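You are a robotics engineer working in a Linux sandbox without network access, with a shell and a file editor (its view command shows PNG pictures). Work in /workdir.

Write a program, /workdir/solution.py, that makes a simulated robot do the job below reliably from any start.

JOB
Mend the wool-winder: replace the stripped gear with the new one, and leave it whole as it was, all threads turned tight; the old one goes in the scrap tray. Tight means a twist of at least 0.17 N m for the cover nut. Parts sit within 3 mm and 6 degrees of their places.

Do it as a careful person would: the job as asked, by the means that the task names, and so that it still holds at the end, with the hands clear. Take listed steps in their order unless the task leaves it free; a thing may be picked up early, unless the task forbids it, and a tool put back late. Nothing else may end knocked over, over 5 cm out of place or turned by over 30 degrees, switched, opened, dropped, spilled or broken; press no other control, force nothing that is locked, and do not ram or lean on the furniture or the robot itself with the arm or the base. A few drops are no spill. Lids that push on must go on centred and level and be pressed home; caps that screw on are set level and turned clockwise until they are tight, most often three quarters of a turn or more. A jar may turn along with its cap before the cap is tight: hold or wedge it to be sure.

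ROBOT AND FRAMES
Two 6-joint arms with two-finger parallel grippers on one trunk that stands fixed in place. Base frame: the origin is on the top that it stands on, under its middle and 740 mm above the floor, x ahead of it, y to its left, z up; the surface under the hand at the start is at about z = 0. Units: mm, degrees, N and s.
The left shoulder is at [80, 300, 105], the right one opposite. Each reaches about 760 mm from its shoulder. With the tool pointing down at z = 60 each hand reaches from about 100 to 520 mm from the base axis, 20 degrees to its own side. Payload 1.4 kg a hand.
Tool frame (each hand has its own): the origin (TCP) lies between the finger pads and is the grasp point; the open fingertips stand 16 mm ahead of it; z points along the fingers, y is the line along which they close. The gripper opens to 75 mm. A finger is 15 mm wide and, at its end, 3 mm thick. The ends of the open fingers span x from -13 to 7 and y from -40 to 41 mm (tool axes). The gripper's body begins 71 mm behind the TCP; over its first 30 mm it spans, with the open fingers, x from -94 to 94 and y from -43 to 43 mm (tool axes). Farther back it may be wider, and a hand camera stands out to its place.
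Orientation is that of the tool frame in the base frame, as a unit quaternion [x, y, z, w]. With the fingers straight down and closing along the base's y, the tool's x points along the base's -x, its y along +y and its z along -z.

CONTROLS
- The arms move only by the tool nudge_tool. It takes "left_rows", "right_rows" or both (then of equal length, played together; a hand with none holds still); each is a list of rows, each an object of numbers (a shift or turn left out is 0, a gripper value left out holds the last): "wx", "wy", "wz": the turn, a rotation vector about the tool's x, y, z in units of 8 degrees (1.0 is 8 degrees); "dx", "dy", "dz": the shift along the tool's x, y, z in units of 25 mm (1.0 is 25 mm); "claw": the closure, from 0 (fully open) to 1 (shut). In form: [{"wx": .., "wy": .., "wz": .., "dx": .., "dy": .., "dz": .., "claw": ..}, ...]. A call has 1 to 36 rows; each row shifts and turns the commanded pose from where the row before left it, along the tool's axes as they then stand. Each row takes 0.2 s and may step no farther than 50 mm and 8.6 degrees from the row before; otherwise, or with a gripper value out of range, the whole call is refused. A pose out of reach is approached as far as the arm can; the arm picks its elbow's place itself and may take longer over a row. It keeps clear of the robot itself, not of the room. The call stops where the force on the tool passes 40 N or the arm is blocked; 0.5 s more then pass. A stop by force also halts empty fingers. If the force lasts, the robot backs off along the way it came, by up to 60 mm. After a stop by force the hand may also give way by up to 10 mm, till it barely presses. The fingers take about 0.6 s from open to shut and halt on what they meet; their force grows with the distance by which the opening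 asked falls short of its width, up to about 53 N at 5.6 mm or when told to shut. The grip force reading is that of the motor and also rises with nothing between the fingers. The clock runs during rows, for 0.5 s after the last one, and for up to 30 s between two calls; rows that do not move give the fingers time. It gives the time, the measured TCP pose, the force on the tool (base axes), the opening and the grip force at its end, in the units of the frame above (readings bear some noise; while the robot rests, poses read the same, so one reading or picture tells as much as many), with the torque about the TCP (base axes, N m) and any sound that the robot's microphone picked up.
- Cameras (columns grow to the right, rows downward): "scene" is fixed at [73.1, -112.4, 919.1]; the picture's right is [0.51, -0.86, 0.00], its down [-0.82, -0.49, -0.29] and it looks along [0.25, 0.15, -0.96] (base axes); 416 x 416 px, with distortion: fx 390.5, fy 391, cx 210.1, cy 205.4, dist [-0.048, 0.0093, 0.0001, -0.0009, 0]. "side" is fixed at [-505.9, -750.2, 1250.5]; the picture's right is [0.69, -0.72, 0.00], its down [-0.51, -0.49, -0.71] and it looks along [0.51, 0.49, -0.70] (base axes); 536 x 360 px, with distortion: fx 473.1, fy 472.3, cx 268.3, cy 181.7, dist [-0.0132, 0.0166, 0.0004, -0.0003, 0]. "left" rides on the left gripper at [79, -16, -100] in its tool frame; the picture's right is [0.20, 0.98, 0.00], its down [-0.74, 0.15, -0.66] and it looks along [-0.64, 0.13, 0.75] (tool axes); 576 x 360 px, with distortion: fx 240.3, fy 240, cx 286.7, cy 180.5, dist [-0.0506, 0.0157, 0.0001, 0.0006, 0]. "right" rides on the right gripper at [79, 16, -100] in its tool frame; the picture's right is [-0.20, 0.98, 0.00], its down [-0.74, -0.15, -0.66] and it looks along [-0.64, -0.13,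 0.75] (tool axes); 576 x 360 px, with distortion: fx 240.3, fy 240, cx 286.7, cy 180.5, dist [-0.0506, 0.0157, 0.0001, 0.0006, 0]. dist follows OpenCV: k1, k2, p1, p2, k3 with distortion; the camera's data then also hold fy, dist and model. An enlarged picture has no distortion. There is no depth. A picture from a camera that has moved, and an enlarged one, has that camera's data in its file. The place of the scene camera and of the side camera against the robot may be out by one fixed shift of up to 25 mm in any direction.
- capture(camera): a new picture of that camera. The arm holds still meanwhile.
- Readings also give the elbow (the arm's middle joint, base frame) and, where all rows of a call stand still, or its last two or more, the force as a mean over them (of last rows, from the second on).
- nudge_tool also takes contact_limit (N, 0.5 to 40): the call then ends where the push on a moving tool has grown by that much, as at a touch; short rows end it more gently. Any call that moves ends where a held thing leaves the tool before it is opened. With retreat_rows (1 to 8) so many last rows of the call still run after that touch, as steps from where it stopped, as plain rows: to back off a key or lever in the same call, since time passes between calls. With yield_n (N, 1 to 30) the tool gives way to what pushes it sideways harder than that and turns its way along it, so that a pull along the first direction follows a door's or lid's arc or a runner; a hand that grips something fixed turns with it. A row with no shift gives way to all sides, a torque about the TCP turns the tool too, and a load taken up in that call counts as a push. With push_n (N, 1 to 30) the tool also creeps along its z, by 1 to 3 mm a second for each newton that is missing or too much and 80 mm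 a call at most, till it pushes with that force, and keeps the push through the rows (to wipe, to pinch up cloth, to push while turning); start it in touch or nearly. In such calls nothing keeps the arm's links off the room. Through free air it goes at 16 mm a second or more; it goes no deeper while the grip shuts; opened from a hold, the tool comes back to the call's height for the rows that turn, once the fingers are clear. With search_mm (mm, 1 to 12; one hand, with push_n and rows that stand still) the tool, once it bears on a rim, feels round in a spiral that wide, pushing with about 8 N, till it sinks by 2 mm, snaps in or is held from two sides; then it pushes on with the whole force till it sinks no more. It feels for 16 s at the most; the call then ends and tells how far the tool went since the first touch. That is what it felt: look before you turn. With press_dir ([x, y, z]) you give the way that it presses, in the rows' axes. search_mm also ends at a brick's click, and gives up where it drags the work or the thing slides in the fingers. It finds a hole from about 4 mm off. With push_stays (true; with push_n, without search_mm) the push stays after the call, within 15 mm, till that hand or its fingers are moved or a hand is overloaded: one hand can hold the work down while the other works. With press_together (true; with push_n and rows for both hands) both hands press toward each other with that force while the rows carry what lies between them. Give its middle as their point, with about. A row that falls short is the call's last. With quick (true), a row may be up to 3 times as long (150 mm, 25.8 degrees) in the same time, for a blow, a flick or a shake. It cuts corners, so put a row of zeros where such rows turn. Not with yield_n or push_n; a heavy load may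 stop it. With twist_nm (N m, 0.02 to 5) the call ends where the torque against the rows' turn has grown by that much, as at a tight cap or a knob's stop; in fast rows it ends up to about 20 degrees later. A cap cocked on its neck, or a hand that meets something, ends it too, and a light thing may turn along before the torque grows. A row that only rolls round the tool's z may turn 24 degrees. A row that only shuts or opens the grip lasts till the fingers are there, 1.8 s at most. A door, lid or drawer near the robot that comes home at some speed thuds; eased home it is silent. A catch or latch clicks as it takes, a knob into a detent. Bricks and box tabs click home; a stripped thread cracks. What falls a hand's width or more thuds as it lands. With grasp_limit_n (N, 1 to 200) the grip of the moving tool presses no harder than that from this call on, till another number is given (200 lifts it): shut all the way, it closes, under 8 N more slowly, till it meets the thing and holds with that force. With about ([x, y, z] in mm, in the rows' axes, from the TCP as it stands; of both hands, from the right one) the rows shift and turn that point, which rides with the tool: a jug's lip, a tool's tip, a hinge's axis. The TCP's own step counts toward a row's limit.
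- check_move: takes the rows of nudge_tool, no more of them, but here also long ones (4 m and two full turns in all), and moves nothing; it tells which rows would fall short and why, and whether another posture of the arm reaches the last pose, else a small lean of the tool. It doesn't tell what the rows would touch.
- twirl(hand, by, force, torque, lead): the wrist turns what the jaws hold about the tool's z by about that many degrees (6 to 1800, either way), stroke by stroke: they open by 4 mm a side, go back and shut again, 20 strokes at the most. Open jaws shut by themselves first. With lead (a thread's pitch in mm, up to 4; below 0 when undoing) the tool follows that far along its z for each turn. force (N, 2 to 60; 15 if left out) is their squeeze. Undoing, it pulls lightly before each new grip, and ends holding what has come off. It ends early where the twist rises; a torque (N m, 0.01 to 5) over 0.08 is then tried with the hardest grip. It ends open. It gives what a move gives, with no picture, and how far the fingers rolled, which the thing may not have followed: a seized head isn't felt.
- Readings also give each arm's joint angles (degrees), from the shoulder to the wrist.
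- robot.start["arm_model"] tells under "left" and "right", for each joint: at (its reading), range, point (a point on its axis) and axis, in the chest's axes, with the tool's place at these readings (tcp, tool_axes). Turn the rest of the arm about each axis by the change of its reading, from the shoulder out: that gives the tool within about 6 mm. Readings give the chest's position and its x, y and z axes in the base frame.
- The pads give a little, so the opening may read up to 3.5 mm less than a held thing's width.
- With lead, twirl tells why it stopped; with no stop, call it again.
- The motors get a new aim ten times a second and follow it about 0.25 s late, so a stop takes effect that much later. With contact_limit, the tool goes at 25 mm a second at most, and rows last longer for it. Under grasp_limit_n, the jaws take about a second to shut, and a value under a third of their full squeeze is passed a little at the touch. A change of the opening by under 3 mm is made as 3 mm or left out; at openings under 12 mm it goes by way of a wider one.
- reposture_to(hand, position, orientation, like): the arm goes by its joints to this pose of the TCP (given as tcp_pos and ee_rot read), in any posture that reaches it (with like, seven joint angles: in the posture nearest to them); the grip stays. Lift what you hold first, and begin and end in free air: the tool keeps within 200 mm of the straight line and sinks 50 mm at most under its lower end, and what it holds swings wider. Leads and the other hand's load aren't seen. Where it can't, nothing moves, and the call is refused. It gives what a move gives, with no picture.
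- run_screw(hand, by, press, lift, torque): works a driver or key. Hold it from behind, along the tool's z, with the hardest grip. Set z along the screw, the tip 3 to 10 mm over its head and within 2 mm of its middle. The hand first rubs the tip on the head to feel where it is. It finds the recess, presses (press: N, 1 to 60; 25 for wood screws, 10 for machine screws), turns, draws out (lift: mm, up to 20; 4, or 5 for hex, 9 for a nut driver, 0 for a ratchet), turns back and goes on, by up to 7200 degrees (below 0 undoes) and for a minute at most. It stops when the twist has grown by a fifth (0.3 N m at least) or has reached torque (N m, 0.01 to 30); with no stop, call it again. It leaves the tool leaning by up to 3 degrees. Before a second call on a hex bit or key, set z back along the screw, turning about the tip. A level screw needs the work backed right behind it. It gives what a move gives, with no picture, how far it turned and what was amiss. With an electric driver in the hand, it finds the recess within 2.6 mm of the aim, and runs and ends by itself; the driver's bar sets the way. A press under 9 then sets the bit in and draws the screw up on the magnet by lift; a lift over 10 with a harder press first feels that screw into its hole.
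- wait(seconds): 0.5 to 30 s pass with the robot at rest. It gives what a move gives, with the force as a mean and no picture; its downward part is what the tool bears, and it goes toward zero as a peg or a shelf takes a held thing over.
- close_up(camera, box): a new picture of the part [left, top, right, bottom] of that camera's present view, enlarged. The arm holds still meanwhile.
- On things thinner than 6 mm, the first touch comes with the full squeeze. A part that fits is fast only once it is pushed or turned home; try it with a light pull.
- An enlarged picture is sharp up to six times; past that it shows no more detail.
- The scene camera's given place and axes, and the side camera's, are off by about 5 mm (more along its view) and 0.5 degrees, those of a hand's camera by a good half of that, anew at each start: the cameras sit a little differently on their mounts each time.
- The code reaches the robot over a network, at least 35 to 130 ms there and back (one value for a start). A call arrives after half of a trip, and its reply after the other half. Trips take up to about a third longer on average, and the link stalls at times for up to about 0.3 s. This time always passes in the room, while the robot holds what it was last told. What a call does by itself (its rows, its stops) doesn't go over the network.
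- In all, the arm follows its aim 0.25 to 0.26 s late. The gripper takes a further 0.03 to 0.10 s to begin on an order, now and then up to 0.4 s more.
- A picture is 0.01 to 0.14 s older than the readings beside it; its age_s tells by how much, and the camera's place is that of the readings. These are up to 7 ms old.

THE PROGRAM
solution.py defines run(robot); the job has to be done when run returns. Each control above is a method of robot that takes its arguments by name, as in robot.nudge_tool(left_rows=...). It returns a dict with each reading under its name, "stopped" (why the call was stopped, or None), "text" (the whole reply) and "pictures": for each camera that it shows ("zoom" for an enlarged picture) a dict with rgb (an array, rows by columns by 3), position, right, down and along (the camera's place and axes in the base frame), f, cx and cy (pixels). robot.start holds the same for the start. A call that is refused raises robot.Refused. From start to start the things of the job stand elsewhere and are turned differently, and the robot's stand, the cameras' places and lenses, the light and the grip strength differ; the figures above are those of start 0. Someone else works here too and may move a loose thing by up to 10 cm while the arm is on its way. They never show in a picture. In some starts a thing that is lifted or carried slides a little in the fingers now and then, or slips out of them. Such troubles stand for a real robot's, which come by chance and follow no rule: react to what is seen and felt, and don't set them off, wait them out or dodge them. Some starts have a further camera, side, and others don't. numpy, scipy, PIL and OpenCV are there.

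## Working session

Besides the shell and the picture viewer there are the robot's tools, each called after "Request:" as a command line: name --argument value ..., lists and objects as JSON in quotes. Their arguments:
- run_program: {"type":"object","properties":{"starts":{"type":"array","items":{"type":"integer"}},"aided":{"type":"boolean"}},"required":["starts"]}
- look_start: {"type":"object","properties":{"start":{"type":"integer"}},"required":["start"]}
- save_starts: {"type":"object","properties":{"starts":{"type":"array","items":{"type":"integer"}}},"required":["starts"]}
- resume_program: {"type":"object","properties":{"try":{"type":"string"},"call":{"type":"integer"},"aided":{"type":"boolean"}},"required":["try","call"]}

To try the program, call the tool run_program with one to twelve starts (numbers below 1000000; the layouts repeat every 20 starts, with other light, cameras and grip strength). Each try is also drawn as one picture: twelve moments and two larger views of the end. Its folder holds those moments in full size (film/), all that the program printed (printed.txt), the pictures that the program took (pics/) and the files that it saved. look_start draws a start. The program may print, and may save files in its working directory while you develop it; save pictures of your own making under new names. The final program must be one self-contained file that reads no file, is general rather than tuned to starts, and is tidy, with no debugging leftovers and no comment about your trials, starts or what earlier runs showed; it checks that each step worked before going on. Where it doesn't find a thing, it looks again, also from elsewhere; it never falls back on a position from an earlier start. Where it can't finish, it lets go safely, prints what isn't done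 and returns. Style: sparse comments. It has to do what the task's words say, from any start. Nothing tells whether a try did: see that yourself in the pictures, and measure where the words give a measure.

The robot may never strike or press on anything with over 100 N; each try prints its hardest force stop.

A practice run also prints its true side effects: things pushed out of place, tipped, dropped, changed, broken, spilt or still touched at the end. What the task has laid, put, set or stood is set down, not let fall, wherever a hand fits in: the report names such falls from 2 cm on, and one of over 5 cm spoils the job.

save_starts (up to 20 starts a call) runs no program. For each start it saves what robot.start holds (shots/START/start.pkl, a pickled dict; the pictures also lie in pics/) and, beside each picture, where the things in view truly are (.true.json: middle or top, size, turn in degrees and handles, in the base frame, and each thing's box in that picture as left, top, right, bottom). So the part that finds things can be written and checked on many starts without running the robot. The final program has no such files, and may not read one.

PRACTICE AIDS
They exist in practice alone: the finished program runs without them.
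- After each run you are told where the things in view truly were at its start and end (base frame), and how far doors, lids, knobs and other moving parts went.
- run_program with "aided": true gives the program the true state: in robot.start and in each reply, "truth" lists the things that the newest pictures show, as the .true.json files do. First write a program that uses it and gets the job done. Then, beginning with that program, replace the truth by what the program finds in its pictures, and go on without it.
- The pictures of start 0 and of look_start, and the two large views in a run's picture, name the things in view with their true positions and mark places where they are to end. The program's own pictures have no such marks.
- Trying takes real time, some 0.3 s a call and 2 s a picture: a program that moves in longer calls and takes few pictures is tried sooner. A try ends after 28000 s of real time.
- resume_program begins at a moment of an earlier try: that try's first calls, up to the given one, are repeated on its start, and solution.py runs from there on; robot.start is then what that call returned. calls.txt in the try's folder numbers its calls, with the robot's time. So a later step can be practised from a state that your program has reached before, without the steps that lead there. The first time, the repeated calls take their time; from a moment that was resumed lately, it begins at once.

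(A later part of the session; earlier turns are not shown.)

```bash
cd /workdir; cat src/a_head.py src/f_hand.py src/g_bench.py
```

```text
from functools import lru_cache
from itertools import product

import cv2
import numpy as np
from scipy.spatial import ConvexHull
from scipy.spatial.transform import Rotation

inv = np.linalg.inv
norm = np.linalg.norm


# ---------------------------------------------------------------- frames

def frame(p=(0, 0, 0), R=None):
    T = np.eye(4)
    T[:3, 3] = p
    if R is not None:
        T[:3, :3] = R
    return T


def turn(degrees):
    return Rotation.from_rotvec(np.array(degrees, float), degrees=True).as_matrix()


def turn_of(R):
    return Rotation.from_matrix(R[:3, :3]).as_rotvec(degrees=True)


def flat(x, y, z=0.0, yaw=0.0):
    return frame((x, y, z), turn((0, 0, yaw)))


def raised(T, dz):
    return frame((0, 0, dz)) @ T


def backed(T, mm):
    return T @ frame((0, 0, -mm))


def yaw_of(T):
    return float(np.degrees(np.arctan2(T[1, 0] - T[0, 1], T[0, 0] + T[1, 1])))


def tilt_of(T):
    return float(np.degrees(np.arccos(np.clip(T[2, 2], -1, 1))))


def twist(v):
    return frame(v[:3], turn(v[3:]))


def untwist(T):
    return np.r_[T[:3, 3], turn_of(T)]


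def put(T, points):
    return np.asarray(points, float) @ T[:3, :3].T + T[:3, 3]


def wrap(angle, period=360.0):
    return (angle + period / 2) % period - period / 2


def unit(v):
    return v / np.maximum(norm(v, axis=-1, keepdims=True), 1e-9)


def ramp(value, low, high):
    return np.clip((value - low) / (high - low), 0, 1)


class Setback(Exception):
    """A step didn't work as planned."""


class Arm:
    """Takes and gives poses as the tool truly stands, so far as the belief knows it."""

    def __init__(self, robot, belief, name):
        self.robot, self.belief, self.name, self.slot = robot, belief, name, 18 * (name == 'right')
        self.chain = Chain(robot.start['arm_model'][name], np.array(robot.start['chest position']))
        self.foot = self.chain.points[0, :2]
        self.other, self.held, self.gripped, self.strain, self.heard = None, None, 0.0, None, ''
        self.note(robot.start)
        self.lens = View(robot.start['pictures'][name])
        self.mount = self.camera_seat = inv(self.read) @ self.lens.T

    def note(self, reply):
        mine = {key[len(self.name) + 1:]: value for key, value in reply.items() if key.startswith(self.name + '_')}
        self.read = frame(mine['tcp_pos'], Rotation.from_quat(mine['ee_rot']).as_matrix())
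        self.q, self.width = np.array(mine['joint angles'])[JOINTS], mine['grip_width']
        self.force, self.torque = np.array(mine.get('mean force', mine['force'])), np.array(mine['wrist_torque'])
        self.stopped = reply['stopped']
        self.heard += reply.get('heard') or ''
        if f'{self.name} hand' in (self.stopped or ''):
            self.strain = None

    def emptied(self):
        return self.held is not None and self.width < self.gripped - 4.5

    def pose(self):
        return self.belief.tool(self, self.read, self.q)

    def camera(self):
        return self.pose() @ self.belief.seat(self)

    def skin(self):
        return put(self.pose(), hand_skin(round(self.width)))

    def lowest(self, T, load=None):
        """The least height of the hand at a pose, and of a part that it holds."""
        points = [solid.points for solid in hand_solids(round(self.width))]
        return put(T, np.vstack(points + ([put(load.T, load.skin)] if load else [])))[:, 2].min()

    def azimuth(self, p):
        return float(np.degrees(np.arctan2(p[1] - self.foot[1], p[0] - self.foot[0])))

    def off_shoulder(self, T, width):
        """How far the hand and its camera keep from the arm's own shoulder at a pose."""
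        shoulder = put(inv(T) @ flat(*self.foot, 118, self.azimuth(put(T, (-44, 0, -150)))), (12, 0, 0))
        body = np.maximum(np.abs(shoulder - (-27, 0, -80)) - (17, width / 2, 6), 0)
        return min(norm(body) - 84, norm(shoulder - self.mount[:3, 3]) - 75)

    def slack(self, T, width):
        """How far, at a pose, the joints keep from their limits and the hand from the shoulder."""
        q, offsets = self.chain.solve(T), self.belief.x[self.slot:self.slot + 6]
        return -1.0 if q is None else min(self.chain.slack(q - offsets), self.off_shoulder(T, width))

    def leaned(self, T):
        """The pose, leaning outward as far as it has to for the wrist to get there."""
        outward = turn((0, 0, self.azimuth(T[:3, 3])))[:, 1]
        for lean in range(0, 60, 3):
            leaning = frame(T[:3, 3], turn(-lean * outward) @ T[:3, :3])
            q = self.chain.solve(leaning)
            if q is not None and q[3] - self.belief.x[self.slot + 3] < self.chain.limits[3, 1] - 3:
                return leaning
        return T

    def line(self, A, B, mm=30.0, degrees=8.0):
        """Poses from A to B, swinging round the arm's foot and rolling the way that the wrist can."""
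        def numbers(T):
            tilt = unit(np.cross((0, 0, -1), T[:3, 2])) * (180 - tilt_of(T))
            yaw = tool_yaw(frame(R=turn(-tilt)) @ T)
            azimuth = self.azimuth(T[:3, 3])
            return np.r_[azimuth, norm(T[:2, 3] - self.foot), T[2, 3], tilt[:2], azimuth + wrap(yaw - azimuth)]

        def pose(azimuth, radius, z, tilt_x, tilt_y, yaw):
            return frame(put(flat(*self.foot, z, azimuth), (radius, 0, 0)),
                         turn((tilt_x, tilt_y, 0)) @ downward((0, 0, 0), yaw)[:3, :3])

        a, b = numbers(A), numbers(B)
        count = int(max(norm((B - A)[:3, 3]) / mm, norm((b - a)[3:]) / degrees)) + 2
        steps = np.r_[0.5, np.ones(count - 2), 0.5]
        return [pose(*v) for v in a + np.outer(np.cumsum(steps) / steps.sum(), b - a)]

    def through(self, corners):
        return [T for A, B in zip(corners, corners[1:]) if norm(untwist(inv(A) @ B)) > 0.1 for T in self.line(A, B)]

    def reading_for(self, T, q):
        read = T
        for _ in range(2):
            q = self.chain.solve(read, q)
            if q is None:
                raise Setback('a pose is out of reach')
            read = read @ inv(self.belief.tool(self, read, q)) @ T
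        return read, q

    def bearing(self, T, force, at=(0, 0, 0)):
        """Where to aim the soft joints so that the tool, held at T, bears with this force at a point of its own."""
        q = self.chain.solve(T, self.q)
        reached, axes, points = self.chain.forward(q)
        torques = np.cross(axes, put(T, at) - points) @ force / 1000
        return self.chain.forward(q + np.degrees(torques / STIFFNESS))[0] @ inv(reached) @ T

    def nudge(self, rows, **options):
        for first in range(0, len(rows), 36):
            reply = self.robot.nudge_tool(**{self.name + '_rows': rows[first:first + 36]}, **options)
            self.note(reply)
            self.other.note(reply)
            if self.emptied():
                raise Setback(f'the {self.held.name} has slipped out')
            if self.stopped:
                return False
        return True

    def rows(self, poses, aim=None, split=True):
        """Rows through the poses, from where the tool is or else from where it was last aimed."""
        last, q = (self.read, self.q) if aim is None else self.reading_for(aim, self.q)
        rows = []
        for T in poses:
            read, q = self.reading_for(T, q)
            step = untwist(inv(last) @ read) / (25, 25, 25, 8, 8, 8)
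            count = int(split * max(norm(step[:3]) / 1.95, norm(step[3:]) / 1.07)) + 1
            rows += [dict(zip(('dx', 'dy', 'dz', 'wx', 'wy', 'wz'), map(float, step / count)))] * count
            last = read
        return rows

    def follow(self, poses, aim=None, **options):
        return self.nudge(self.rows(poses, aim), **options)

    def go(self, T, mm=30.0, aim=None, **options):
        return self.follow(self.line(self.pose() if aim is None else aim, T, mm), aim, **options)

    def bear(self, T, force, at=(0, 0, 0)):
        """Pull up, or with a force below 0 push down, keeping the pose T."""
        goal, aim = self.bearing(T, np.array([0.0, 0, force]), at), self.strain and self.strain[1]
        self.strain = T, goal
        self.go(goal, 1.5, aim)
        say('   bear', self.name, force, (self.pose() - T)[:3, 3], turn_of(self.pose() @ inv(T)), self.force, self.width)

    def relax(self):
        if self.strain:
            (T, aim), self.strain = self.strain, None
            self.go(T, 1.5, aim)

    def lower(self, T, beyond):
        """Go down toward a pose, or that far beyond it, till something is met; gives the height over it."""
        height = np.inf
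        for _ in range(4):
            met = not self.go(raised(T, -beyond), 1.2, contact_limit=5)
            height, before = (self.pose() - T)[2, 3], height
            say('   lower', (self.pose() - T)[:3, 3], turn_of(self.pose() @ inv(T)), self.force, met)
            if not met or height < 1 or before - height < 1:
                break
        return height

    def feel_round(self):
        """Bearing on a rim, feel for the hole."""
        self.nudge([{'dz': 0.0}] * 2, push_n=5, search_mm=5)

    def settle(self, T, within=0.4, tries=4):
        for _ in range(tries):
            miss = untwist(inv(T) @ self.pose())
            if norm(miss[:2]) < within and abs(miss[2]) < 1.5 and norm(miss[3:]) < 0.6:
                break
            self.follow([T])

    def jaws(self, width, force=200):
        self.nudge([{'claw': float(np.clip(1 - width / 75, 0, 1))}], grasp_limit_n=force)

    def look(self, spots=(), whole=True):
        """Pictures of the hand's camera: the whole view and an enlarged one of each (point, size) in it."""
        views = [View(self.robot.capture(camera=self.name)['pictures'][self.name])] if whole else []
        back, size = inv(self.camera()), self.lens.size
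        for point, mm in spots:
            P = put(back, point)
            uv = self.lens.project(P)
            if P[2] > 30 and self.lens.inside(uv, -20):
                half = size * np.clip(mm * self.lens.f / P[2] / size[1], 1 / 6, 0.7) / 2
                uv = np.clip(uv, half, size - half)
                box = [int(v) for v in np.r_[uv - half, uv + half]]
                views.append(View(self.robot.close_up(camera=self.name, box=box)['pictures']['zoom']))
        if views:
            self.read = views[-1].T @ inv(self.mount)
        return views

    def find_fingertips(self):
        """The camera's true seat, from the open fingertips in its view."""
        tool = self.pose()
        views = self.look([(put(tool, (0, side * self.width / 2, 6)), 50) for side in (-1, 1)])
        fit = Fit(views, fingertips(self.width), inv(self.camera_seat), [3, 3, 3, 0.3, 0.3, 0.3], (), (0, 0, 10))
        say('tips', '%.2f %.2f' % (fit.match_of(fit.solid == 0), fit.match_of(fit.solid == 1)), inv(fit.T)[:3, 3])
        found = min(fit.match_of(fit.solid == side) for side in (0, 1)) > 0.65
        if found:
            self.camera_seat = inv(fit.T)
        return found


# ---------------------------------------------------------------- the bench

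class Part:
    """T is its pose in the frame of its holder: the winder, an arm or, with None, the bench.

    holds: the heights and widths at which it can be gripped, the usual one first. It goes onto a peg that ends
    at the height peg, and looks the same after a turn by period. It counts as lost till it is seen to rest well.
    """

    def __init__(self, name, solids, seat=np.eye(4), holds=((0, 0),), peg=0.0, period=360):
        self.name, self.solids, self.seat, self.holds, self.width = name, solids, seat, holds, holds[0][1]
        self.peg, self.period, self.holder, self.T, self.lost, self.fast = peg, period, 'winder', seat, False, False
        self.skin, self.hulls = skin_of(solids), [planes_of(solid.points) for solid in solids]
        self.height, self.half = self.skin[:, 2].max(), np.abs(self.skin[:, :2]).max(0)
        self.long, self.look = self.half[0] > 2 * self.half[1], solids[0].look
        self.yaws = (90, 270) if self.long else range(0, 360, 10)
        self.phases = (0, -period / 3, period / 3) if period < 360 else (0,)
        self.model = [(solid, np.eye(4)) for solid in solids]
        plain = [solid for solid in solids if solid.look == self.look]
        self.chunks, body = [chunk for solid in plain for chunk in solid.chunks], skin_of(plain)
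        inner, top = (0.85 * body + 0.15 * body.mean(0))[::len(body) // 50 + 1], body[0, 2]
        self.marks = [(self.look, True, inner), (self.look, False, outline(*self.half + 6 + top / 2, top / 2, 24))]
        self.marks += [('black', True, outline(3, 12, 16, 12) + (HANDLE_X, 0, 0))] * int(self.long)
        self.reversal = frame((0, 0, top), turn((180, 0, 0)))

    def grasp(self, yaw, pitch=0, height=None):
        at = flat(HANDLE_X * self.long, 0, self.holds[0][0] if height is None else height, yaw)
        return at @ frame(R=turn((0, pitch, 0))) @ downward((0, 0, 10), 0)

    def standoff(self, grasp):
        """How far back from a grasp the fingertips are clear of the part."""
        return max(26, 24 - put(inv(grasp), self.skin)[:, 2].min())

    def settle(self):
        """Note that it is in its seat."""
        self.T, self.lost = self.seat @ flat(0, 0, 0, yaw_of(inv(self.seat) @ self.T)), False


class Bench:
    """Where everything is, and the looks that keep it known."""

    def __init__(self, robot):
        self.robot, self.belief = robot, Belief()
        self.left, self.right = self.arms = [Arm(robot, self.belief, name) for name in ('left', 'right')]
        self.left.other, self.right.other = self.right, self.left
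        self.base, self.tray = Part('base', BASE), Part('scrap tray', TRAY)
        self.cover = Part('cover', COVER, flat(np.mean(STUD_X), 0, COVER_FOOT), [(12.5, 9.5)], HUB_TOP)
        self.nuts = [Part('cover nut', NUT, flat(x, 0, NUT_FOOT), [(11, 24), (7, 24)], STUD_TOP, 36) for x in STUD_X]
        self.wheel = Part('hand wheel', WHEEL, flat(DRIVE_X, 0, 46.4), [(7.5, 53.5)], HUB_TOP)
        self.cone = Part('cone', CONE, flat(SPINDLE_X, 0, 46.4), [(38, 30)], HUB_TOP)
        self.old, self.new = (Part(name, solids, flat(IDLER_X, 0, 20, 7.5), [(17.6, 15.5), (8, 35)], PIN_TOP, 15)
                              for name, solids in (('stripped gear', OLD_GEAR), ('new gear', NEW_GEAR)))
        self.parts = [self.base, self.cover, *self.nuts, self.wheel, self.cone, self.old, self.new, self.tray]
        self.new.holder = self.tray.holder = None
        self.board, self.leeway = flat(0, 0, -999), 0

    def pose_of(self, part):
        if part.holder is None:
            return part.T
        return (self.belief.winder() if part.holder == 'winder' else part.holder.pose()) @ part.T

    def middle_of(self, part):
        return put(self.pose_of(part), (0, 0, part.height / 2))

    def assign(self, part, holder, T=None):
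        """Note the part's holder, and its pose in the base frame if that has changed."""
        T = self.pose_of(part) if T is None else T
        for arm in self.arms:
            arm.held = part if arm is holder else None if arm.held is part else arm.held
        part.holder, part.T = holder, np.eye(4)
        part.T = inv(self.pose_of(part)) @ T

    def off_seat(self, part):
        """How far a part is beside its seat and over it, and how much it leans."""
        T = inv(self.belief.winder() @ part.seat) @ self.pose_of(part)
        beside = norm(T[:2, 3]) + part.long * part.half[0] * abs(T[1, 0])
        return beside, T[2, 3], tilt_of(T)

    def seated(self, part):
        beside, over, lean = self.off_seat(part)
        say('   seat %.1f %.1f %.1f' % (beside, over, lean))
        return max(beside, over) < 2.8 and lean < 4

    def on_peg(self, part):
        beside, over, lean = self.off_seat(part)
        return beside < 6 and lean < 12 and part.seat[2, 3] + over < part.peg - 0.5

    def in_tray(self, part):
        T = inv(self.tray.T) @ self.pose_of(part)
        return part.holder is None and (np.abs(put(T, part.skin)) < (50, 42.5, 30)).all()

    def on_board(self, points):
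        return (np.abs(put(inv(self.board), points)[..., :2]) < (372, 142)).all(-1)

    def obstacles(self, arm, skip=(), other_hand=True):
        points = [put(self.pose_of(part), part.skin) for part in self.parts
                  if part not in skip and part.holder is not arm]
        points += [arm.other.skin()] * other_hand
        return np.vstack(points + [put(self.board, LEAFLET + (0, self.leeway, 0))])

    @staticmethod
    def clearance(points, poses, width, load=None, most=20.0):
        """How near the hand, and a part that it holds, comes to the points."""
        hulls, least = [solid.pieces[0] for solid in hand_solids(round(width))], most
        for T in poses:
            local = (points - T[:3, 3]) @ T[:3, :3]
            near = local[local[:, 2] < 16 + most]
            near = near[(np.abs(near[:, :2]) < (100 + most, 70 + most)).all(1)]
            least = min(least, gap_to(hulls, near))
            if load:
                near = put(inv(load.T), local)
                least = min(least, gap_to(load.hulls, near[near[:, 2] > -most]))
        return least

    def screens(self, camera, parts):
        """All that may hide the parts from a camera, in that camera's frame."""
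        back = inv(camera)
        found = [(solid, back @ self.pose_of(part)) for part in self.parts if part not in parts
                 for solid in part.solids]
        return found + [(solid, back @ arm.pose()) for arm in self.arms for solid in finger_solids(round(arm.width))]

    def fit_winder(self, arm, rough=False):
        """The winder's fit in the hand's camera or None, the point where it is surest, and the whole view."""
        winder = self.belief.winder()
        parts = [part for part in self.parts if part.holder == 'winder']
        solids = [(solid, part.T) for part in parts for solid in part.solids]
        centre = np.clip(put(inv(winder), arm.pose()[:3, 3]), (-110, -40, 40), (110, 40, 40))
        views = arm.look([(put(winder, (x, 0, 30)), 100) for x in (-95, -10, 85)])
        screens, fits = self.screens(arm.camera(), parts), []
        for span in (0, 20, 130)[rough:]:
            guess = inv(arm.camera()) @ winder
            if span:
                found, _ = search(views[0], arm.camera(), MARKS['base'], 0, winder[:2, 3], (span, span),
                                  yaw_of(winder) + np.linspace(-1, 1, 13) * (6 + span / 4), 3 + span / 20)
                guess = Fit(views[:1], solids, inv(arm.camera()) @ found, [10, 10, 10, 5, 5, 5], screens, centre,
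                            (16, 8, 3)).T
            fits.append(Fit(views, solids, guess, [3, 3, 3, 1, 1, 1], screens, centre, (5, 2, 1)))
            if fits[-1].match > 0.6:
                break
        fit = max(fits, key=lambda fit: fit.match + 0.03 * (fit is fits[0]))
        say('   winder tries' * (len(fits) > 1), ['%.2f' % f.match for f in fits], fit.count, skip=len(fits) < 2)
        good = fit.count > 150 and (fit.match > 0.45 or fit.match > 0.3 and fit.match_of(fit.outline) > 0.65)
        return fit if good else None, centre, views[0]

    def sight_winder(self, arm, rough=False):
        """Bring the belief up to date from the hand's camera; False if that doesn't show the winder."""
        fit, centre, view = self.fit_winder(arm, rough)
        if fit:
            self.belief.update(arm, fit, centre)
            self.look_round(arm, view)
        return fit is not None

    def sight(self, arm, part, sigma=(3, 3, 3, 0.7, 0.7, 5)):
        """Bring a part's pose up to date from enlarged views; False if it isn't near where it was thought."""
        T, middle = self.pose_of(part), part.height / 2
        spots = [(x, 0, 5) for x in (-80, 0, 80)] if part.long else [(0, 0, middle)]
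        views = arm.look([(put(T, spot), 10 + 2 * np.hypot(part.half[1], middle)) for spot in spots], False)
        thought, screens = inv(arm.camera()) @ T, self.screens(arm.camera(), [part])
        intact = 0.72 if part is self.old else 1

        def best(offsets, sigma, reaches):
            guesses = [thought @ twist(v) @ flat(0, 0, 0, yaw) for v, yaw in product(offsets, part.phases)]
            fits = [Fit(views, part.model, guess, sigma, screens, (0, 0, middle), reaches[first:])
                    for guess, first in product(guesses, range(1 + part.long))]
            return max(fits, key=lambda fit: fit.match + 0.03 * (fit is fits[0]))

        fit = best(np.zeros((1, 6)), sigma, (4, 1.8, 0.8))
        if fit.match < 0.66 * intact:
            offsets = 4 * np.vstack([np.eye(6)[:4], -np.eye(6)[:4]])
            wide = best(offsets, np.maximum(sigma, (4, 4, 3, 3, 3, 4)), (6, 2.5, 0.8))
            say('   wide %.2f %.2f' % (fit.match, wide.match))
            fit = wide if wide.match > fit.match + 0.1 else fit
        say('   sight', self.robot.n, part.name, '%.2f' % fit.match, fit.count, untwist(inv(T) @ arm.camera() @ fit.T), brief(arm.camera() @ fit.T))
        keep_fit(self, arm, part, fit)
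        seen = fit.match > 0.45 * intact and fit.count > 15
        if seen:
            self.assign(part, part.holder, arm.camera() @ fit.T)
        return seen

    def marks_near(self, arm, part, view, span):
        yaws = yaw_of(part.T) + (np.linspace(-1, 1, 13) * (6 + span / 3) if part.long else np.zeros(1))
        return search(view, arm.camera(), part.marks, BOARD_TOP * self.on_board(part.T[:3, 3]), part.T[:2, 3],
                      (span, span), yaws, 4, self.screens(arm.camera(), [part]))

    def spot(self, arm, part, view, span):
        """Seek a loose part in the hand's view, that far round its last place."""
        last, (found, score) = part.T, self.marks_near(arm, part, view, span)
        say('   spot', part.name, span, '%.2f' % score, brief(found), 'was', brief(last))
        guesses = [found, last] if norm((found - last)[:2, 3]) < 10 else [found]
        if part.long:
            guesses = guesses[::-1] + [found @ flat(0, 0, 0, yaw) for yaw in (-8, 8, -16, 16)]
        for guess in guesses if score > 0.21 + span / 1500 else []:
            part.T = guess
            if self.sight(arm, part, (5, 5, 5, 1, 1, 8)):
                return True
        part.T = last
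        return False

    def look_round(self, arm, view):
        """Seek anew the loose parts that the view ought to show and doesn't."""
        for part in self.parts:
            if part.holder is None and not part.lost and part is not self.tray:
                P = put(inv(arm.camera()) @ part.T, [(0, 0, part.height / 2)])
                if (P[0, 2] > 50 and view.inside(view.project(P), 25)[0]
                        and not any(hidden(solid, inv(T)[:3, 3], put(inv(T), P), 8)[0]
                                    for solid, T in self.screens(arm.camera(), [part]))
                        and self.marks_near(arm, part, view, 8)[1] < 0.2):
                    self.spot(arm, part, view, 120)

    def sheet(self, view, camera, part, point):
        """A view made ready for seeking a part's shape. Pale parts have much the colour of the table."""
        screens = self.screens(camera, [part])
        colours = colour_map(view, part.look, screens)
        if part.look in ('cream', 'white', 'metal'):
            rays = view.rays(np.indices(view.size).T.reshape(-1, 2)) @ camera[:3, :3].T
            spots = camera[:3, 3] + rays * (BOARD_TOP - camera[2, 3]) / np.minimum(rays[:, 2:], -0.01)
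            colours[~self.on_board(spots).reshape(colours.shape)] = 0.3
        return Sheet(view, camera, screens, colours, point, part.half[1] / 10)
```

```bash
cd /workdir; cat src/h_handling.py
```

```text
# ---------------------------------------------------------------- handling

class Handling(Bench):
    """Ways, grasps and free places, and taking up and setting down."""

    def __init__(self, robot):
        super().__init__(robot)
        self.headroom, self.blocked = 0, []

    def way(self, arm, start, goal):
        """Poses of a way that goes up as little as clears everything, across and down."""
        points = self.obstacles(arm)
        least = max(T[2, 3] + max(0, 24 + self.headroom - arm.lowest(T, arm.held)) for T in (start, goal))
        if not arm.held and norm((goal - start)[:2, 3]) > 60:
            least = max(least, 110)
        for height, aside in product(np.arange(least, 260, 8), (0, 90)):
            ends = []
            for T in (start, goal):
                over = arm.leaned(raised(T, height - T[2, 3]))
                if aside and norm((T - arm.other.pose())[:3, 3]) < 250:
                    ends.append([raised(T, 20), arm.leaned(frame((0, aside * np.sign(arm.foot[1]), 20)) @ over)])
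                else:
                    ends.append([T, over])
            first, last = ends[0][1], ends[1][1]
            across = arm.line(first, last, 12)
            if (min(arm.off_shoulder(T, arm.width) for T in across) > 0
                    and self.clearance(points, across, arm.width, arm.held, 40) > 7 + self.headroom / 2
                    and self.clearance(arm.other.skin(), across[2:-2], arm.width) > 15
                    and all(self.clearance(arm.other.skin() if A is start or A is goal else points, arm.line(A, B, 12),
                                           arm.width, arm.held) > 4 for A, B in ends)):
                if arm.held and not aside and not self.headroom:
                    low = self.sagging(arm, [first] + arm.line(first, last, 20), points, start, goal)
                    return arm.through([start, low[0]]) + low[1:] + arm.through([low[-1], goal])
                return arm.through([start, *ends[0], *ends[1][::-1], goal])
        raise Setback('there is no free way')

    def sagging(self, arm, poses, points, start, goal):
        """The poses of a carry, each as low as is clear, with gentle slopes between them."""
        needs = []
        for T in poses:
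            while (arm.lowest(T, arm.held) > 30 and arm.off_shoulder(raised(T, -6), arm.width) > 8
                   and self.clearance(points, [raised(T, -6)], arm.width, arm.held) > 16):
                T = raised(T, -6)
            needs.append(T[2, 3])
        needs[0], needs[-1] = max(needs[0], start[2, 3]), max(needs[-1], goal[2, 3])
        spots = np.array([T[:2, 3] for T in poses])
        heights = (needs - 0.7 * np.maximum(norm(spots[:, None] - spots, axis=2) - 20, 0)).max(1)
        return [raised(T, z - T[2, 3]) for T, z in zip(poses, heights)]

    def travel(self, arm, goal):
        start = arm.pose()
        near = norm((goal - start)[:2, 3]) < 15 and norm(turn_of(inv(start) @ goal)) < 10
        poses = arm.line(start, goal) if near else self.way(arm, start, goal)
        if not arm.follow([arm.leaned(T) for T in poses[:-1]] + [goal]) or norm((arm.pose() - goal)[:3, 3]) > 12:
            self.headroom = 20
            raise Setback('the hand was stopped on its way')

    def rest(self, arm, inward=False):
        side, (x, y, yaw) = np.sign(arm.foot[1]), (270, 150, -35) if inward else (210, 490, 50)
        self.travel(arm, downward((x, side * y, 150 + 10 * inward), side * yaw))

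    def make_way_for(self, arm):
        if abs(arm.other.pose()[1, 3]) < 470 or arm.other.pose()[2, 3] < 140:
            self.rest(arm.other)

    def viewpoints(self, arm, point, back, z, rolls):
        points = self.obstacles(arm, other_hand=False)
        poses = [downward(put(flat(point[0], point[1], z, yaw), (-back, 0, 0)), yaw)
                 for yaw in arm.azimuth(point) + np.array(rolls)]
        return [T for T in map(arm.leaned, poses) if norm(T[:2, 3] - arm.foot) > 110 and arm.slack(T, arm.width) > 2
                and self.clearance(points, [T], arm.width, arm.held) > 6]

    @staticmethod
    def reaches(arm, T):
        return 100 < norm(T[:2, 3] - arm.foot) < 465

    @staticmethod
    def opening(width):
        return min(75, width + (14 if width < 20 else 20))

    def ease(self, arm, T, width, points):
        """How well the open hand gets to a pose and back from it: 1 with room to spare, below 0 not at all."""
        room = self.clearance(points, [backed(T, mm) for mm in (0, 12, 25)], self.opening(width))
        slack = min(arm.slack(raised(T, mm), self.opening(width)) for mm in (0, 20))
        return min(1, (room - 1.5) / 8, (slack - 2) / 6)

    def easiest(self, arm, part, options):
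        """Of the options, each with the tool's poses that it calls for, those that serve, the best first."""
        points, found = self.obstacles(arm, [part]), []
        for option, poses in options:
            ease = min(self.ease(arm, T, part.width, points) for T in poses)
            roll = max(abs(wrap(tool_yaw(T) - arm.azimuth(T[:3, 3]))) for T in poses)
            if ease > 0:
                found.append((ease - roll / 1000, option))
        if not found:
            part.lost = part.holder is not arm
            raise Setback(f'the hand has no room at the {part.name}')
        return [option for _, option in sorted(found, key=lambda item: -item[0])]

    def grasps(self, arm, part, places):
        """The grasps, in the part's frame, that serve at all these poses of it."""
        return self.easiest(arm, part, [(grasp, [T @ grasp for T in places]) for grasp in map(part.grasp, part.yaws)])

    def free_places(self, part, near, more, users):
        """Poses where the part stands clear of all else and in the users' reach, the handiest first.

        They lie on the board or, for the parts that show up on wood, on the table just beyond its left end.
        """
        def cells(points):
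            index = np.clip(np.round(points[..., 1::-1] / 4 + (37, 130)), 0, (74, 225)).astype(int)
            return index[..., 0], index[..., 1]

        back, surface, empty = inv(self.board), np.zeros((75, 226), np.uint8), np.ones((75, 226), np.uint8)
        surface[4:-4, 39:-4] = 1
        surface[4:-4, 1:35] = part in (self.wheel, self.cover, *self.nuts)
        for other, T in [(other, self.pose_of(other)) for other in self.parts if other is not part] + list(more):
            empty[cells(put(back @ T, other.skin))] = 0
        inside, free = (4 * cv2.distanceTransform(area, cv2.DIST_L2, 5) for area in (surface, empty))
        spots = np.array([(x, y, -BOARD_TOP * (x < -370)) for x in range(-504, 361, 12) for y in range(-132, 133, 12)])
        radii = np.array([norm(put(self.board, spots)[:, :2] - user.foot, axis=1) for user in users])
        in_reach = ((radii > 170) & (radii < 458)).all(0)
        spots, stretch = spots[in_reach], np.maximum(radii.max(0)[in_reach] - 420, 0)
        rim, found = part.skin[part.skin[:, 2] < 3][::3], []
        wanted = {self.cone: 65, self.cover: 25}.get(part, 40)
        for swing in range(-90, 91, 15) if part.long else [0]:
            yaw = yaw_of(back @ self.pose_of(part)) + swing
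            under = cells(spots[:, None] + rim @ turn((0, 0, yaw)).T)
            room, edge = free[under].min(1), inside[under].min(1)
            cost = norm(put(self.board, spots)[:, :2] - near, axis=1) + 6 * np.maximum(wanted - room, 0)
            cost += 4 * (np.maximum(25 - edge, 0) + stretch) - spots[:, 2] * (40 if part.long else 10) + abs(swing) / 3
            found += [(cost[k], self.board @ flat(*spots[k], yaw)) for k in np.flatnonzero((room > 14) & (edge > 5))]
        return [T for _, T in sorted(found, key=lambda item: item[0])]

    def roomy_place(self, part, near, users, kept):
        """The handiest free place at which each user's hand has room, or None."""
        points = [np.vstack([self.obstacles(arm, [part], False)] + [put(T, other.skin) for other, T in kept])
                  for arm in users]
        may_turn = part.period < 360 or (part.lost and not part.long)

        def handiest(arm, around, T):
            grasp, width = (inv(part.T), arm.gripped) if part.holder is arm else (part.grasp(90), part.width)
            turns = [arm.azimuth(T[:3, 3]) + roll - tool_yaw(T @ grasp) for roll in (0, 70, -70)]
            options = [T @ flat(0, 0, 0, yaw) for yaw in turns] if may_turn else [T]
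            return max(((self.ease(arm, P @ grasp, width, around), P) for P in options), key=lambda item: item[0])

        best, best_ease = None, 0
        for rank, T in enumerate(self.free_places(part, near, kept, users)):
            found = [handiest(arm, around, T) for arm, around in zip(users, points)]
            if min(ease for ease, _ in found) > best_ease:
                best, best_ease = found[0][1], min(ease for ease, _ in found)
            if best_ease > max(0, 0.999 - rank / 100):
                break
        return best

    def parking(self, arm, shared=False):
        """A place for what the arm holds that leaves room for the cover and for passing the gears between the arms."""
        part, kept = arm.held, list(self.blocked)
        if tilt_of(part.T) < 160:
            return self.righting(arm)
        if not shared and part not in (self.old, self.new) and self.new.holder != 'winder':
            place = self.roomy_place(self.new, (250, -40), self.arms, kept)
            kept += [(self.wheel, place)] * (place is not None)
        if self.cover.holder == self.old.holder == 'winder':
            place = self.roomy_place(self.cover, self.belief.winder()[:2, 3], [self.left], kept)
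            kept += [(self.cover, place)] * (place is not None)
        for count in range(len(kept), -1, -1):
            place = self.roomy_place(part, self.pose_of(part)[:2, 3], [arm] + [arm.other] * shared, kept[:count])
            if place is not None:
                return place
        raise Setback(f'there is no room for the {part.name}')

    def righting(self, arm):
        """A place for a part held askew: such that it tips upright if the hand can lean so far, else lying handier."""
        part, points, options = arm.held, self.obstacles(arm), []
        steepest, lying = 30 if part in (self.cone, *self.nuts) else 64, 148 if part is self.wheel else 92
        for pitch in range(-54, 55, 3):
            T = frame(R=turn((0, pitch, 0))) @ downward((0, 0, 0), 0)
            body, tilt = put(T @ part.T, part.skin), tilt_of(T @ part.T)
            T = frame(-np.r_[body.mean(0)[:2], body[:, 2].min()]) @ T
            if arm.lowest(T) > 2.5:
                options.append((tilt if tilt < steepest else 90 + abs(tilt - lying), T))
        near = arm.foot + 290 * unit(arm.pose()[:2, 3] - arm.foot)
        places = self.free_places(part, near, self.blocked, [arm])[:150:8]
        for (cost, T), place, roll in product(sorted(options, key=lambda item: item[0]), places, (0, 60, -60, 95, -95)):
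            tool = flat(*place[:3, 3], arm.azimuth(place[:3, 3]) + roll) @ T
            outward = (tool @ part.T)[:2, 2] @ unit(place[:2, 3] - arm.foot)
            if ((cost < 90 or outward < 0.2) and self.clearance(points, [tool], arm.width, part) > 14
                    and self.ease(arm, tool, arm.gripped, points) > 0.6):
                say('   righting', cost, roll, brief(tool), 'part tilt %.0f' % tilt_of(tool @ part.T))
                return tool @ part.T
        raise Setback(f'there is no room for the {part.name}')

    def locate(self, arm, part):
        arm.jaws(75)
        for T in self.viewpoints(arm, part.T[:3, 3], 40, 130, (0, 60, -60, 105, -105))[:2]:
            self.travel(arm, T)
            view = arm.look()[0]
            if self.spot(arm, part, view, 16) or self.spot(arm, part, view, 130):
                return self.look_round(arm, view)
        part.lost = True
        raise Setback(f'the {part.name} is not to be seen')

    def approach(self, arm, part, grasp, width):
        """Bring the open fingers round a part, by sight."""
        arm.jaws(self.opening(width))
        for _ in range(2):
            thought = self.pose_of(part)
            self.travel(arm, arm.leaned(backed(thought @ grasp, part.standoff(grasp))))
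            if part.lost:
                self.sight(arm, part, (3, 3, 3, 4, 4, 5))
            elif not (self.sight_winder(arm) if part.holder == 'winder' else self.sight(arm, part)):
                raise Setback(f'the {part.name} is not where it was')
            if norm((self.pose_of(part) - thought)[:3, 3]) < 6:
                break
        T = self.pose_of(part) @ grasp
        self.travel(arm, arm.leaned(backed(T, part.standoff(grasp) - 5)))
        for _ in range(3):
            arm.go(T, 4, contact_limit=8)
            if (arm.pose() - T)[2, 3] < 3:
                break
        else:
            part.lost = True
            raise Setback(f'the hand does not get down to the {part.name}')
        if not arm.stopped:
            arm.settle(T)
        say('   at grasp', untwist(inv(T) @ arm.pose()), arm.force)

    @staticmethod
    def grip(arm, part, width, force):
        arm.jaws(0, force)
        arm.gripped = arm.width
        if abs(arm.width - width) > 3.5:
            say('   width', arm.width)
            part.lost = True
            raise Setback(f'the fingers have missed the {part.name}')

    def seize(self, arm, part, grasp, width=None):
        self.approach(arm, part, grasp, width or part.width)
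        self.grip(arm, part, width or part.width, 40)
        self.assign(part, arm)
        part.T[1, 3] -= put(part.T, grasp[:3, 3])[1]

    def sight_held(self, arm):
        return self.sight(arm, arm.held, (1.2, 1.2, 1.2, 1, 1, 4)) or self.sight(arm, arm.held, (5, 5, 5, 8, 8, 8))

    def check_grip(self, arm):
        if not self.sight_held(arm):
            self.headroom = 20
            raise Setback(f'the {arm.held.name} has shifted in the fingers')

    @staticmethod
    def lift(arm, mm):
        """Raise the hand gently; if something holds it back, it returns."""
        start = arm.pose()
        if any(arm.go(arm.leaned(raised(start, mm)), 2, contact_limit=8) for _ in range(3)):
            return True
        arm.go(start, 2)
        return False

    def pick_up(self, arm, part, place=None):
        """Take a loose part; if it lies too far off, the other arm fetches it first."""
        if not self.reaches(arm, part.T):
            if not self.reaches(arm.other, part.T):
                part.lost = True
                raise Setback(f'the {part.name} is out of reach')
            self.pick_up(arm.other, part)
            self.set_down(arm.other, self.parking(arm.other, True))
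        self.make_way_for(arm)
        self.locate(arm, part)
        if not self.reaches(arm, part.T) and self.reaches(arm.other, part.T):
            raise Setback(f'the {part.name} lies too far off')
        self.seize(arm, part, self.grasps(arm, part, [part.T] + [place] * (place is not None))[0])
        arm.go(raised(arm.pose(), 16))
        self.check_grip(arm)

    def let_go(self, arm, holder):
        part, grasp = arm.held, inv(arm.held.T)
        self.assign(part, holder)
        part.lost, self.blocked = True, []
        arm.jaws(self.opening(arm.gripped))
        arm.go(arm.leaned(backed(arm.pose(), part.standoff(grasp))))

    def set_down(self, arm, place):
        part = arm.held
        self.blocked.append((part, place))
        self.travel(arm, raised(place @ inv(part.T), 18 + self.headroom))
        unsure = not self.sight_held(arm)
        T = place @ inv(part.T)
        self.travel(arm, raised(T, 11 + self.headroom))
        if not -11 < arm.lower(T, 14) < 9 + 15 * unsure:
            raise Setback(f'the {part.name} does not come to stand at its place')
        self.let_go(arm, None)
        if not self.sight(arm, part) or tilt_of(part.T) > 8:
            raise Setback(f'the {part.name} does not stand upright yet')
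        part.lost = False
        tell(self, part.name, cam=arm.name)

    def offer(self, arm, seat):
        """Bring the held part square over its peg, by sight; gives the tool's pose for its seat."""
        part = arm.held
        for height in [HUB_TOP + 12] + [part.peg + 2.5] * 4:
            over = raised(seat, height - seat[2, 3])
            goal = arm.leaned(self.belief.winder() @ over @ inv(part.T))
            self.travel(arm, goal)
            arm.settle(goal, 0.3)
            if not self.sight_winder(arm):
                raise Setback('the winder is not to be seen')
            self.check_grip(arm)
            miss = untwist(inv(self.belief.winder() @ over) @ self.pose_of(part))
            say('   offer', height, miss)
            if height < HUB_TOP + 12 and norm(miss[:2]) + np.radians(abs(miss[5])) * part.half[0] / 2 < 0.7:
                break
        return self.belief.winder() @ seat @ inv(part.T)

    def slip_on(self, arm, seat):
        """Lower the held part onto its peg, anew if it lands on the peg's end; gives the tool's pose for its seat."""
        part = arm.held
        for _ in range(3):
            T = self.offer(arm, seat)
            if arm.lower(T, 2) < part.peg - seat[2, 3] - 1.5:
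                return T
        raise Setback(f'the {part.name} does not go onto its peg')
```

```bash
cd /workdir; cat src/h_seeking.py
```

```text
# ---------------------------------------------------------------- seeking and recovering

class Seeking(Handling):
    """Finding things anew, and putting right what has gone wrong."""

    def __init__(self, robot):
        super().__init__(robot)
        self.scene_shift, self.failed = None, []

    def scene(self, inward=False):
        """The scene camera's view with the arms swung out, or in, and that camera's pose."""
        for arm in self.arms:
            self.rest(arm, inward)
        view = View(self.robot.capture(camera='scene')['pictures']['scene'])
        return view, view.T if self.scene_shift is None else self.scene_shift @ view.T

    def survey(self, marks, z, yaws, step, scene=None):
        """Where the scene camera shows the marks. If it hardly does, the arms may be in the way."""
        T, score = search(*(scene or self.scene()), marks, z, self.board[:2, 3], (190, 400), yaws, step)
        say('   survey %.2f' % score, brief(T))
        if score < 0.12:
            second, merit = search(*self.scene(True), marks, z, self.board[:2, 3], (190, 400), yaws, step)
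            return second if merit > score else T
        return T

    def find_winder(self):
        arm = self.left
        for afresh in (False, True):
            if afresh:
                yaws = yaw_of(self.belief.winder()) + np.arange(-60, 61, 10)
                self.belief.set_winder(self.survey(MARKS['base'], 0, yaws, 12))
            self.make_way_for(arm)
            for T in self.viewpoints(arm, self.belief.winder()[:3, 3], 40, 155, (0, 45, -45))[:2]:
                self.travel(arm, T)
                if self.sight_winder(arm, afresh):
                    return
        raise Setback('the winder is not to be seen')

    def seen_on_peg(self, part):
        arm, last, seat = self.left, self.pose_of(part), self.belief.winder() @ part.seat
        if norm((last - seat)[:2, 3]) < 40:
            guess = flat(*seat[:3, 3] + (0, 0, 2), yaw_of(seat if part.long else last))
            self.assign(part, 'winder', guess)
            arm.jaws(75)
            for T in self.viewpoints(arm, seat[:3, 3], 10, seat[2, 3] + part.height + 40, (0, 60, -60, 100, -100))[:2]:
                self.travel(arm, T)
                if self.sight_winder(arm) and self.sight(arm, part, (1.5, 1.5, 4, 2, 2, 4)) and self.on_peg(part):
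                    return True
        self.assign(part, None, last)
        return False

    def twin_at(self, part, point):
        """Whether another part of the same shape is known to be there."""
        return any(norm((self.middle_of(other) - point)[:2]) < 20 for other in self.parts
                   if other is not part and not other.lost and other.holds == part.holds)

    def candidates(self, part, scene):
        """Points where the scene camera shows something like the part, the likeliest first."""
        sheet, found = self.sheet(*scene, part, self.board[:3, 3]), []
        turns = attitudes([0], 20, range(0, 180, 10)) if part.long else attitudes((0, 95), 20)
        for x, y in product(range(-480, 481, 80), range(-170, 151, 80)):
            middle = put(self.board, (x, y, 25))
            score, _, spot = match_shape([sheet], part.chunks, turns, middle, (40, 40, 24), 4, BOARD_TOP, 45)[0]
            if not self.twin_at(part, spot) and min(norm(spot[:2] - arm.foot) for arm in self.arms) > 65:
                found.append((score - max(0, norm(spot[:2] - part.T[:2, 3]) - 150) / 700, spot))
        say('   candidates', [('%.2f' % s, p) for s, p in sorted(found, key=lambda item: -item[0])[:4]])
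        return [spot for _, spot in sorted(found, key=lambda item: -item[0])[:4]]

    def examine(self, part, point):
        """How well the part's shape shows near a point, seen from three sides, its pose there and the arm used."""
        arm = min(self.arms, key=lambda arm: max(norm(point[:2] - arm.foot), 420))
        self.make_way_for(arm)
        arm.jaws(75)
        sheets = []
        for T in (self.viewpoints(arm, point, 55, 135, (0, 85, -85, 45, -45, 110, -110))
                  + self.viewpoints(arm, point, 120, 135, (40, -40, 0)))[:3]:
            self.travel(arm, T)
            views = arm.look([] if part.long else [(point, 80 + np.hypot(2 * part.half[1], part.height))], part.long)
            sheets += [self.sheet(view, arm.camera(), part, point) for view in views]
        keep_sheets(self, part, point, sheets)
        if len(sheets) < 2:
            return 0, part.T, arm
        return *self.likeliest(part, self.shapes(part, point, sheets), sheets), arm

    def shapes(self, part, point, sheets):
        """The poses near a point at which the part's shape is best met, and the upright one, with their scores."""
        ground, step = BOARD_TOP * self.on_board(point), part.half[1] / 6
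        yaws = yaw_of(part.T) + np.arange(-80, 91, 10) if part.long else [yaw_of(part.T)]
        top = 180 if part in (self.cone, self.old, self.new) else 30 if part.long else 90
        turns, found = attitudes(range(0, top + 1, 30), 30, yaws), []
        middle = np.r_[point[:2], ground + 36]
        rough = match_shape(sheets, part.chunks, turns, middle, (36, 36, 36), step, ground, 60)
        upright = next(item for item in rough if tilt_of(item[1]) < 1)
        for (score, T, spot), steps in zip([upright] + rough, [(0,)] + [(12, 8, 5, 3)] * 4):
            for degrees in steps:
                turns = [T[:3, :3] @ turn(degrees * np.array(v))
                         for v in product((0, -1, 1), (0, -1, 1), (0, -0.5, 0.5) if part.long else [0])]
                score, T, spot = match_shape(sheets, part.chunks, turns, spot, (9, 9, 9), step / 2, ground, 60)[0]
            found.append((score, T))
        say('   shapes', [('%.2f' % s, brief(T), '%.0f' % tilt_of(T)) for s, T in found])
        return sorted(found, key=lambda item: -item[0])

    def variants(self, part, T):
        """The poses that have much the same outline as T. A wheel that lies upside down is propped by its handle."""
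        if part is not self.wheel:
            return [T @ flat(0, 0, 0, yaw) for yaw in part.phases]
        return [P @ flat(0, 0, 0, np.degrees(np.arctan2(-P[2, 1], -P[2, 0])) + yaw)
                for P in (T, T @ part.reversal) if tilt_of(P) < 170
                for yaw in range(0, 360, 20 if tilt_of(P) < 115 else 360)]

    def likeliest(self, part, shapes, sheets):
        """The score and pose that the edges bear out best. A pose at which the part wasn't got counts for less."""
        def alike(A, B):
            return np.abs(put(A - B, [(0, 0, 0), (0, 0, 25)] + [(100, 0, 0)] * int(part.long))).max() < 4

        def trust_in(T, sheet):
            return Fit([sheet.view], part.model, sheet.back @ T, (2, 2, 2, 3, 3, 4), sheet.screens,
                       (0, 0, part.height / 2), (4, 1.8, 0.8)).trust

        found = []
        for rank, (score, shape) in enumerate(shapes):
            if score > shapes[0][0] - 0.3 and not any(alike(shape, other) for _, other in shapes[:rank]):
                for T in self.variants(part, shape):
                    doubt = 0.05 * (tilt_of(T) > 90) + 0.08 * sum(alike(T, pose) for pose, _ in self.failed)
                    found.append((score, T, np.concatenate([trust_in(T, sheet) for sheet in sheets]), doubt))
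        most = max(len(trust) for _, _, trust, _ in found) + 1
        say('   edges', sorted([('%.2f' % (s + (t - 0.3).sum() / most - d), '%.2f' % s, '%.0f' % tilt_of(T), len(t)) for s, T, t, d in found])[::-1][:8])
        return max(found, key=lambda item: item[0] + (item[2] - 0.3).sum() / most - item[3])[:2]

    def find(self, part):
        last, tried = part.T, []
        for inward in (False, True):
            for point in self.candidates(part, self.scene(inward)) + [self.middle_of(part)]:
                if all(norm((point - other)[:2]) > 25 for other in tried):
                    tried.append(point)
                    score, T, arm = self.examine(part, point)
                    part.T = T @ part.reversal if part in self.nuts and T[:3, 2] @ last[:3, 2] < 0 else T
                    if (score > 0.55 and not self.twin_at(part, self.middle_of(part))
                            and (self.sight(arm, part, (3, 3, 3, 4, 4, 5)) or score > 0.9)):
                        return
                    part.T = last
        raise Setback(f'the {part.name} is nowhere to be seen')

    def tell_ends(self, arm, part):
        """A nut has much the same shape both ways up, but only its lower end has a hole."""
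        T = inv(arm.camera()) @ self.pose_of(part)
        facing = unit(inv(T)[:3, 3] - (0, 0, part.height / 2))[2]
        if part in self.nuts and abs(facing) > 0.4:
            view = arm.look([(self.middle_of(part), 40)])[-1]
            centre, rim = (np.median(view.sample(view.project(put(T, ring(radius, part.height * (facing > 0))))[None]))
                           for radius in (1.2, 6.5))
            say('   ends', facing, centre, rim)
            if (centre < 0.7 * rim) == (facing > 0):
                part.T = part.T @ part.reversal

    def any_grasp(self, part):
        """An arm, a grasp and its width for a part that lies anyhow, as near along its axis as can be; or None."""
        ground = BOARD_TOP * self.on_board(part.T[:3, 3])
        options = [(abs(pitch), part.grasp(yaw, pitch, height), width)
                   for (height, width), yaw, pitch in product(part.holds, part.yaws, range(-135, 136, 5))]
        if part in self.nuts:
            options += [(150, flat(0, 0, part.height / 2, yaw) @ frame(R=turn((side, 0, 0))) @ downward((0, 0, 10), 0),
                         part.height) for yaw, side in product(part.yaws, (-90, 90))]

        def awkwardness(T):
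            failures = sum(norm(untwist(inv(T) @ tool)) < 13 for _, tool in self.failed)
            return 0.3 * (180 - tilt_of(T)) + 20 * abs(T[2, 1]) + 25 * failures

        options = [(cost + awkwardness(part.T @ grasp), grasp, width)
                   for cost, grasp, width in options if tilt_of(part.T @ grasp) > 126]
        points, found = [self.obstacles(arm, [part], False) for arm in self.arms], []
        for cost, grasp, width in sorted(options, key=lambda item: item[0]):
            if found and cost > min(item[0] for item in found):
                break
            T = part.T @ grasp
            hand = put(T, np.vstack([solid.points for solid in hand_solids(round(self.opening(width)))]))
            if hand[:, 2].min() > ground + 1 and self.clearance(part.skin, [grasp], width + 6) > 0.3:
                for arm, around in zip(self.arms, points):
                    ease = self.ease(arm, T, width, around) if norm(T[:2, 3] - arm.foot) > 100 else 0
                    if ease > 0:
                        found.append((cost + 10 * (1 - ease) + 2 * (arm is self.right), arm, grasp, width))
        return min(found, key=lambda item: item[0])[1:] if found else None

    def fetch(self, part):
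        """Take up a part as it lies and stand it at a free place. If it lies far off, the leaflet is farther still."""
        self.leeway = np.clip(put(inv(self.board) @ part.T, part.skin)[:, 1].max() + 15 - LEAFLET[0, 1], 0, 60)
        found = self.any_grasp(part)
        if found is None and tilt_of(part.T) < 8:
            return
        if found is None:
            raise Setback(f'the hands have no room at the {part.name}')
        arm, grasp, width = found
        say('   fetch', arm.name, 'pitch %.0f' % (180 - tilt_of(grasp)), brief(part.T @ grasp), width)
        self.make_way_for(arm)
        self.failed.append((part.T, part.T @ grasp))
        self.seize(arm, part, grasp, width)
        if not self.lift(arm, 20):
            self.let_go(arm, None)
            raise Setback(f'the {part.name} is caught')
        self.failed = []
        if self.sight_held(arm):
            self.tell_ends(arm, part)
        self.set_down(arm, self.parking(arm))
        self.tell_ends(arm, part)
        part.lost = tilt_of(part.T) > 90
        if part.lost:
            raise Setback(f'the {part.name} stands upside down')
        if part is self.cone:
            part.T = flat(*part.T[:3, 3], yaw_of(self.belief.winder()))

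    def retrieve(self, part):
        """Find a lost part and, unless it is on its peg or scrapped, fetch it."""
        if not self.seen_on_peg(part):
            self.find(part)
            tell(self, part.name)
            if self.on_peg(part):
                self.assign(part, 'winder')
            elif not (part is self.old and self.in_tray(part)):
                self.fetch(part)
        part.lost = False

    def free_hands(self):
        for arm in self.arms:
            part = arm.held
            if arm.emptied():
                T = self.pose_of(part)
                self.assign(part, None, flat(*T[:2, 3], BOARD_TOP, yaw_of(T)))
                part.lost, self.blocked = True, []
            arm.relax()
            if arm.held and self.on_peg(part):
                self.let_go(arm, 'winder')
                continue
            if not arm.held and arm.width > 5:
                arm.jaws(min(75, arm.width + 10))
            rise = np.clip(150 - arm.pose()[2, 3], 0, 10 if arm.held else 25)
            arm.go(arm.leaned(raised(arm.pose(), rise)), 3, contact_limit=10)
        for arm in self.arms:
            if arm.held:
                self.make_way_for(arm)
                self.set_down(arm, self.parking(arm))

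    def recover(self):
        self.free_hands()
        if self.scene_shift is not None:
            self.find_winder()
        for part in self.parts:
            if part.lost:
                self.retrieve(part)
```

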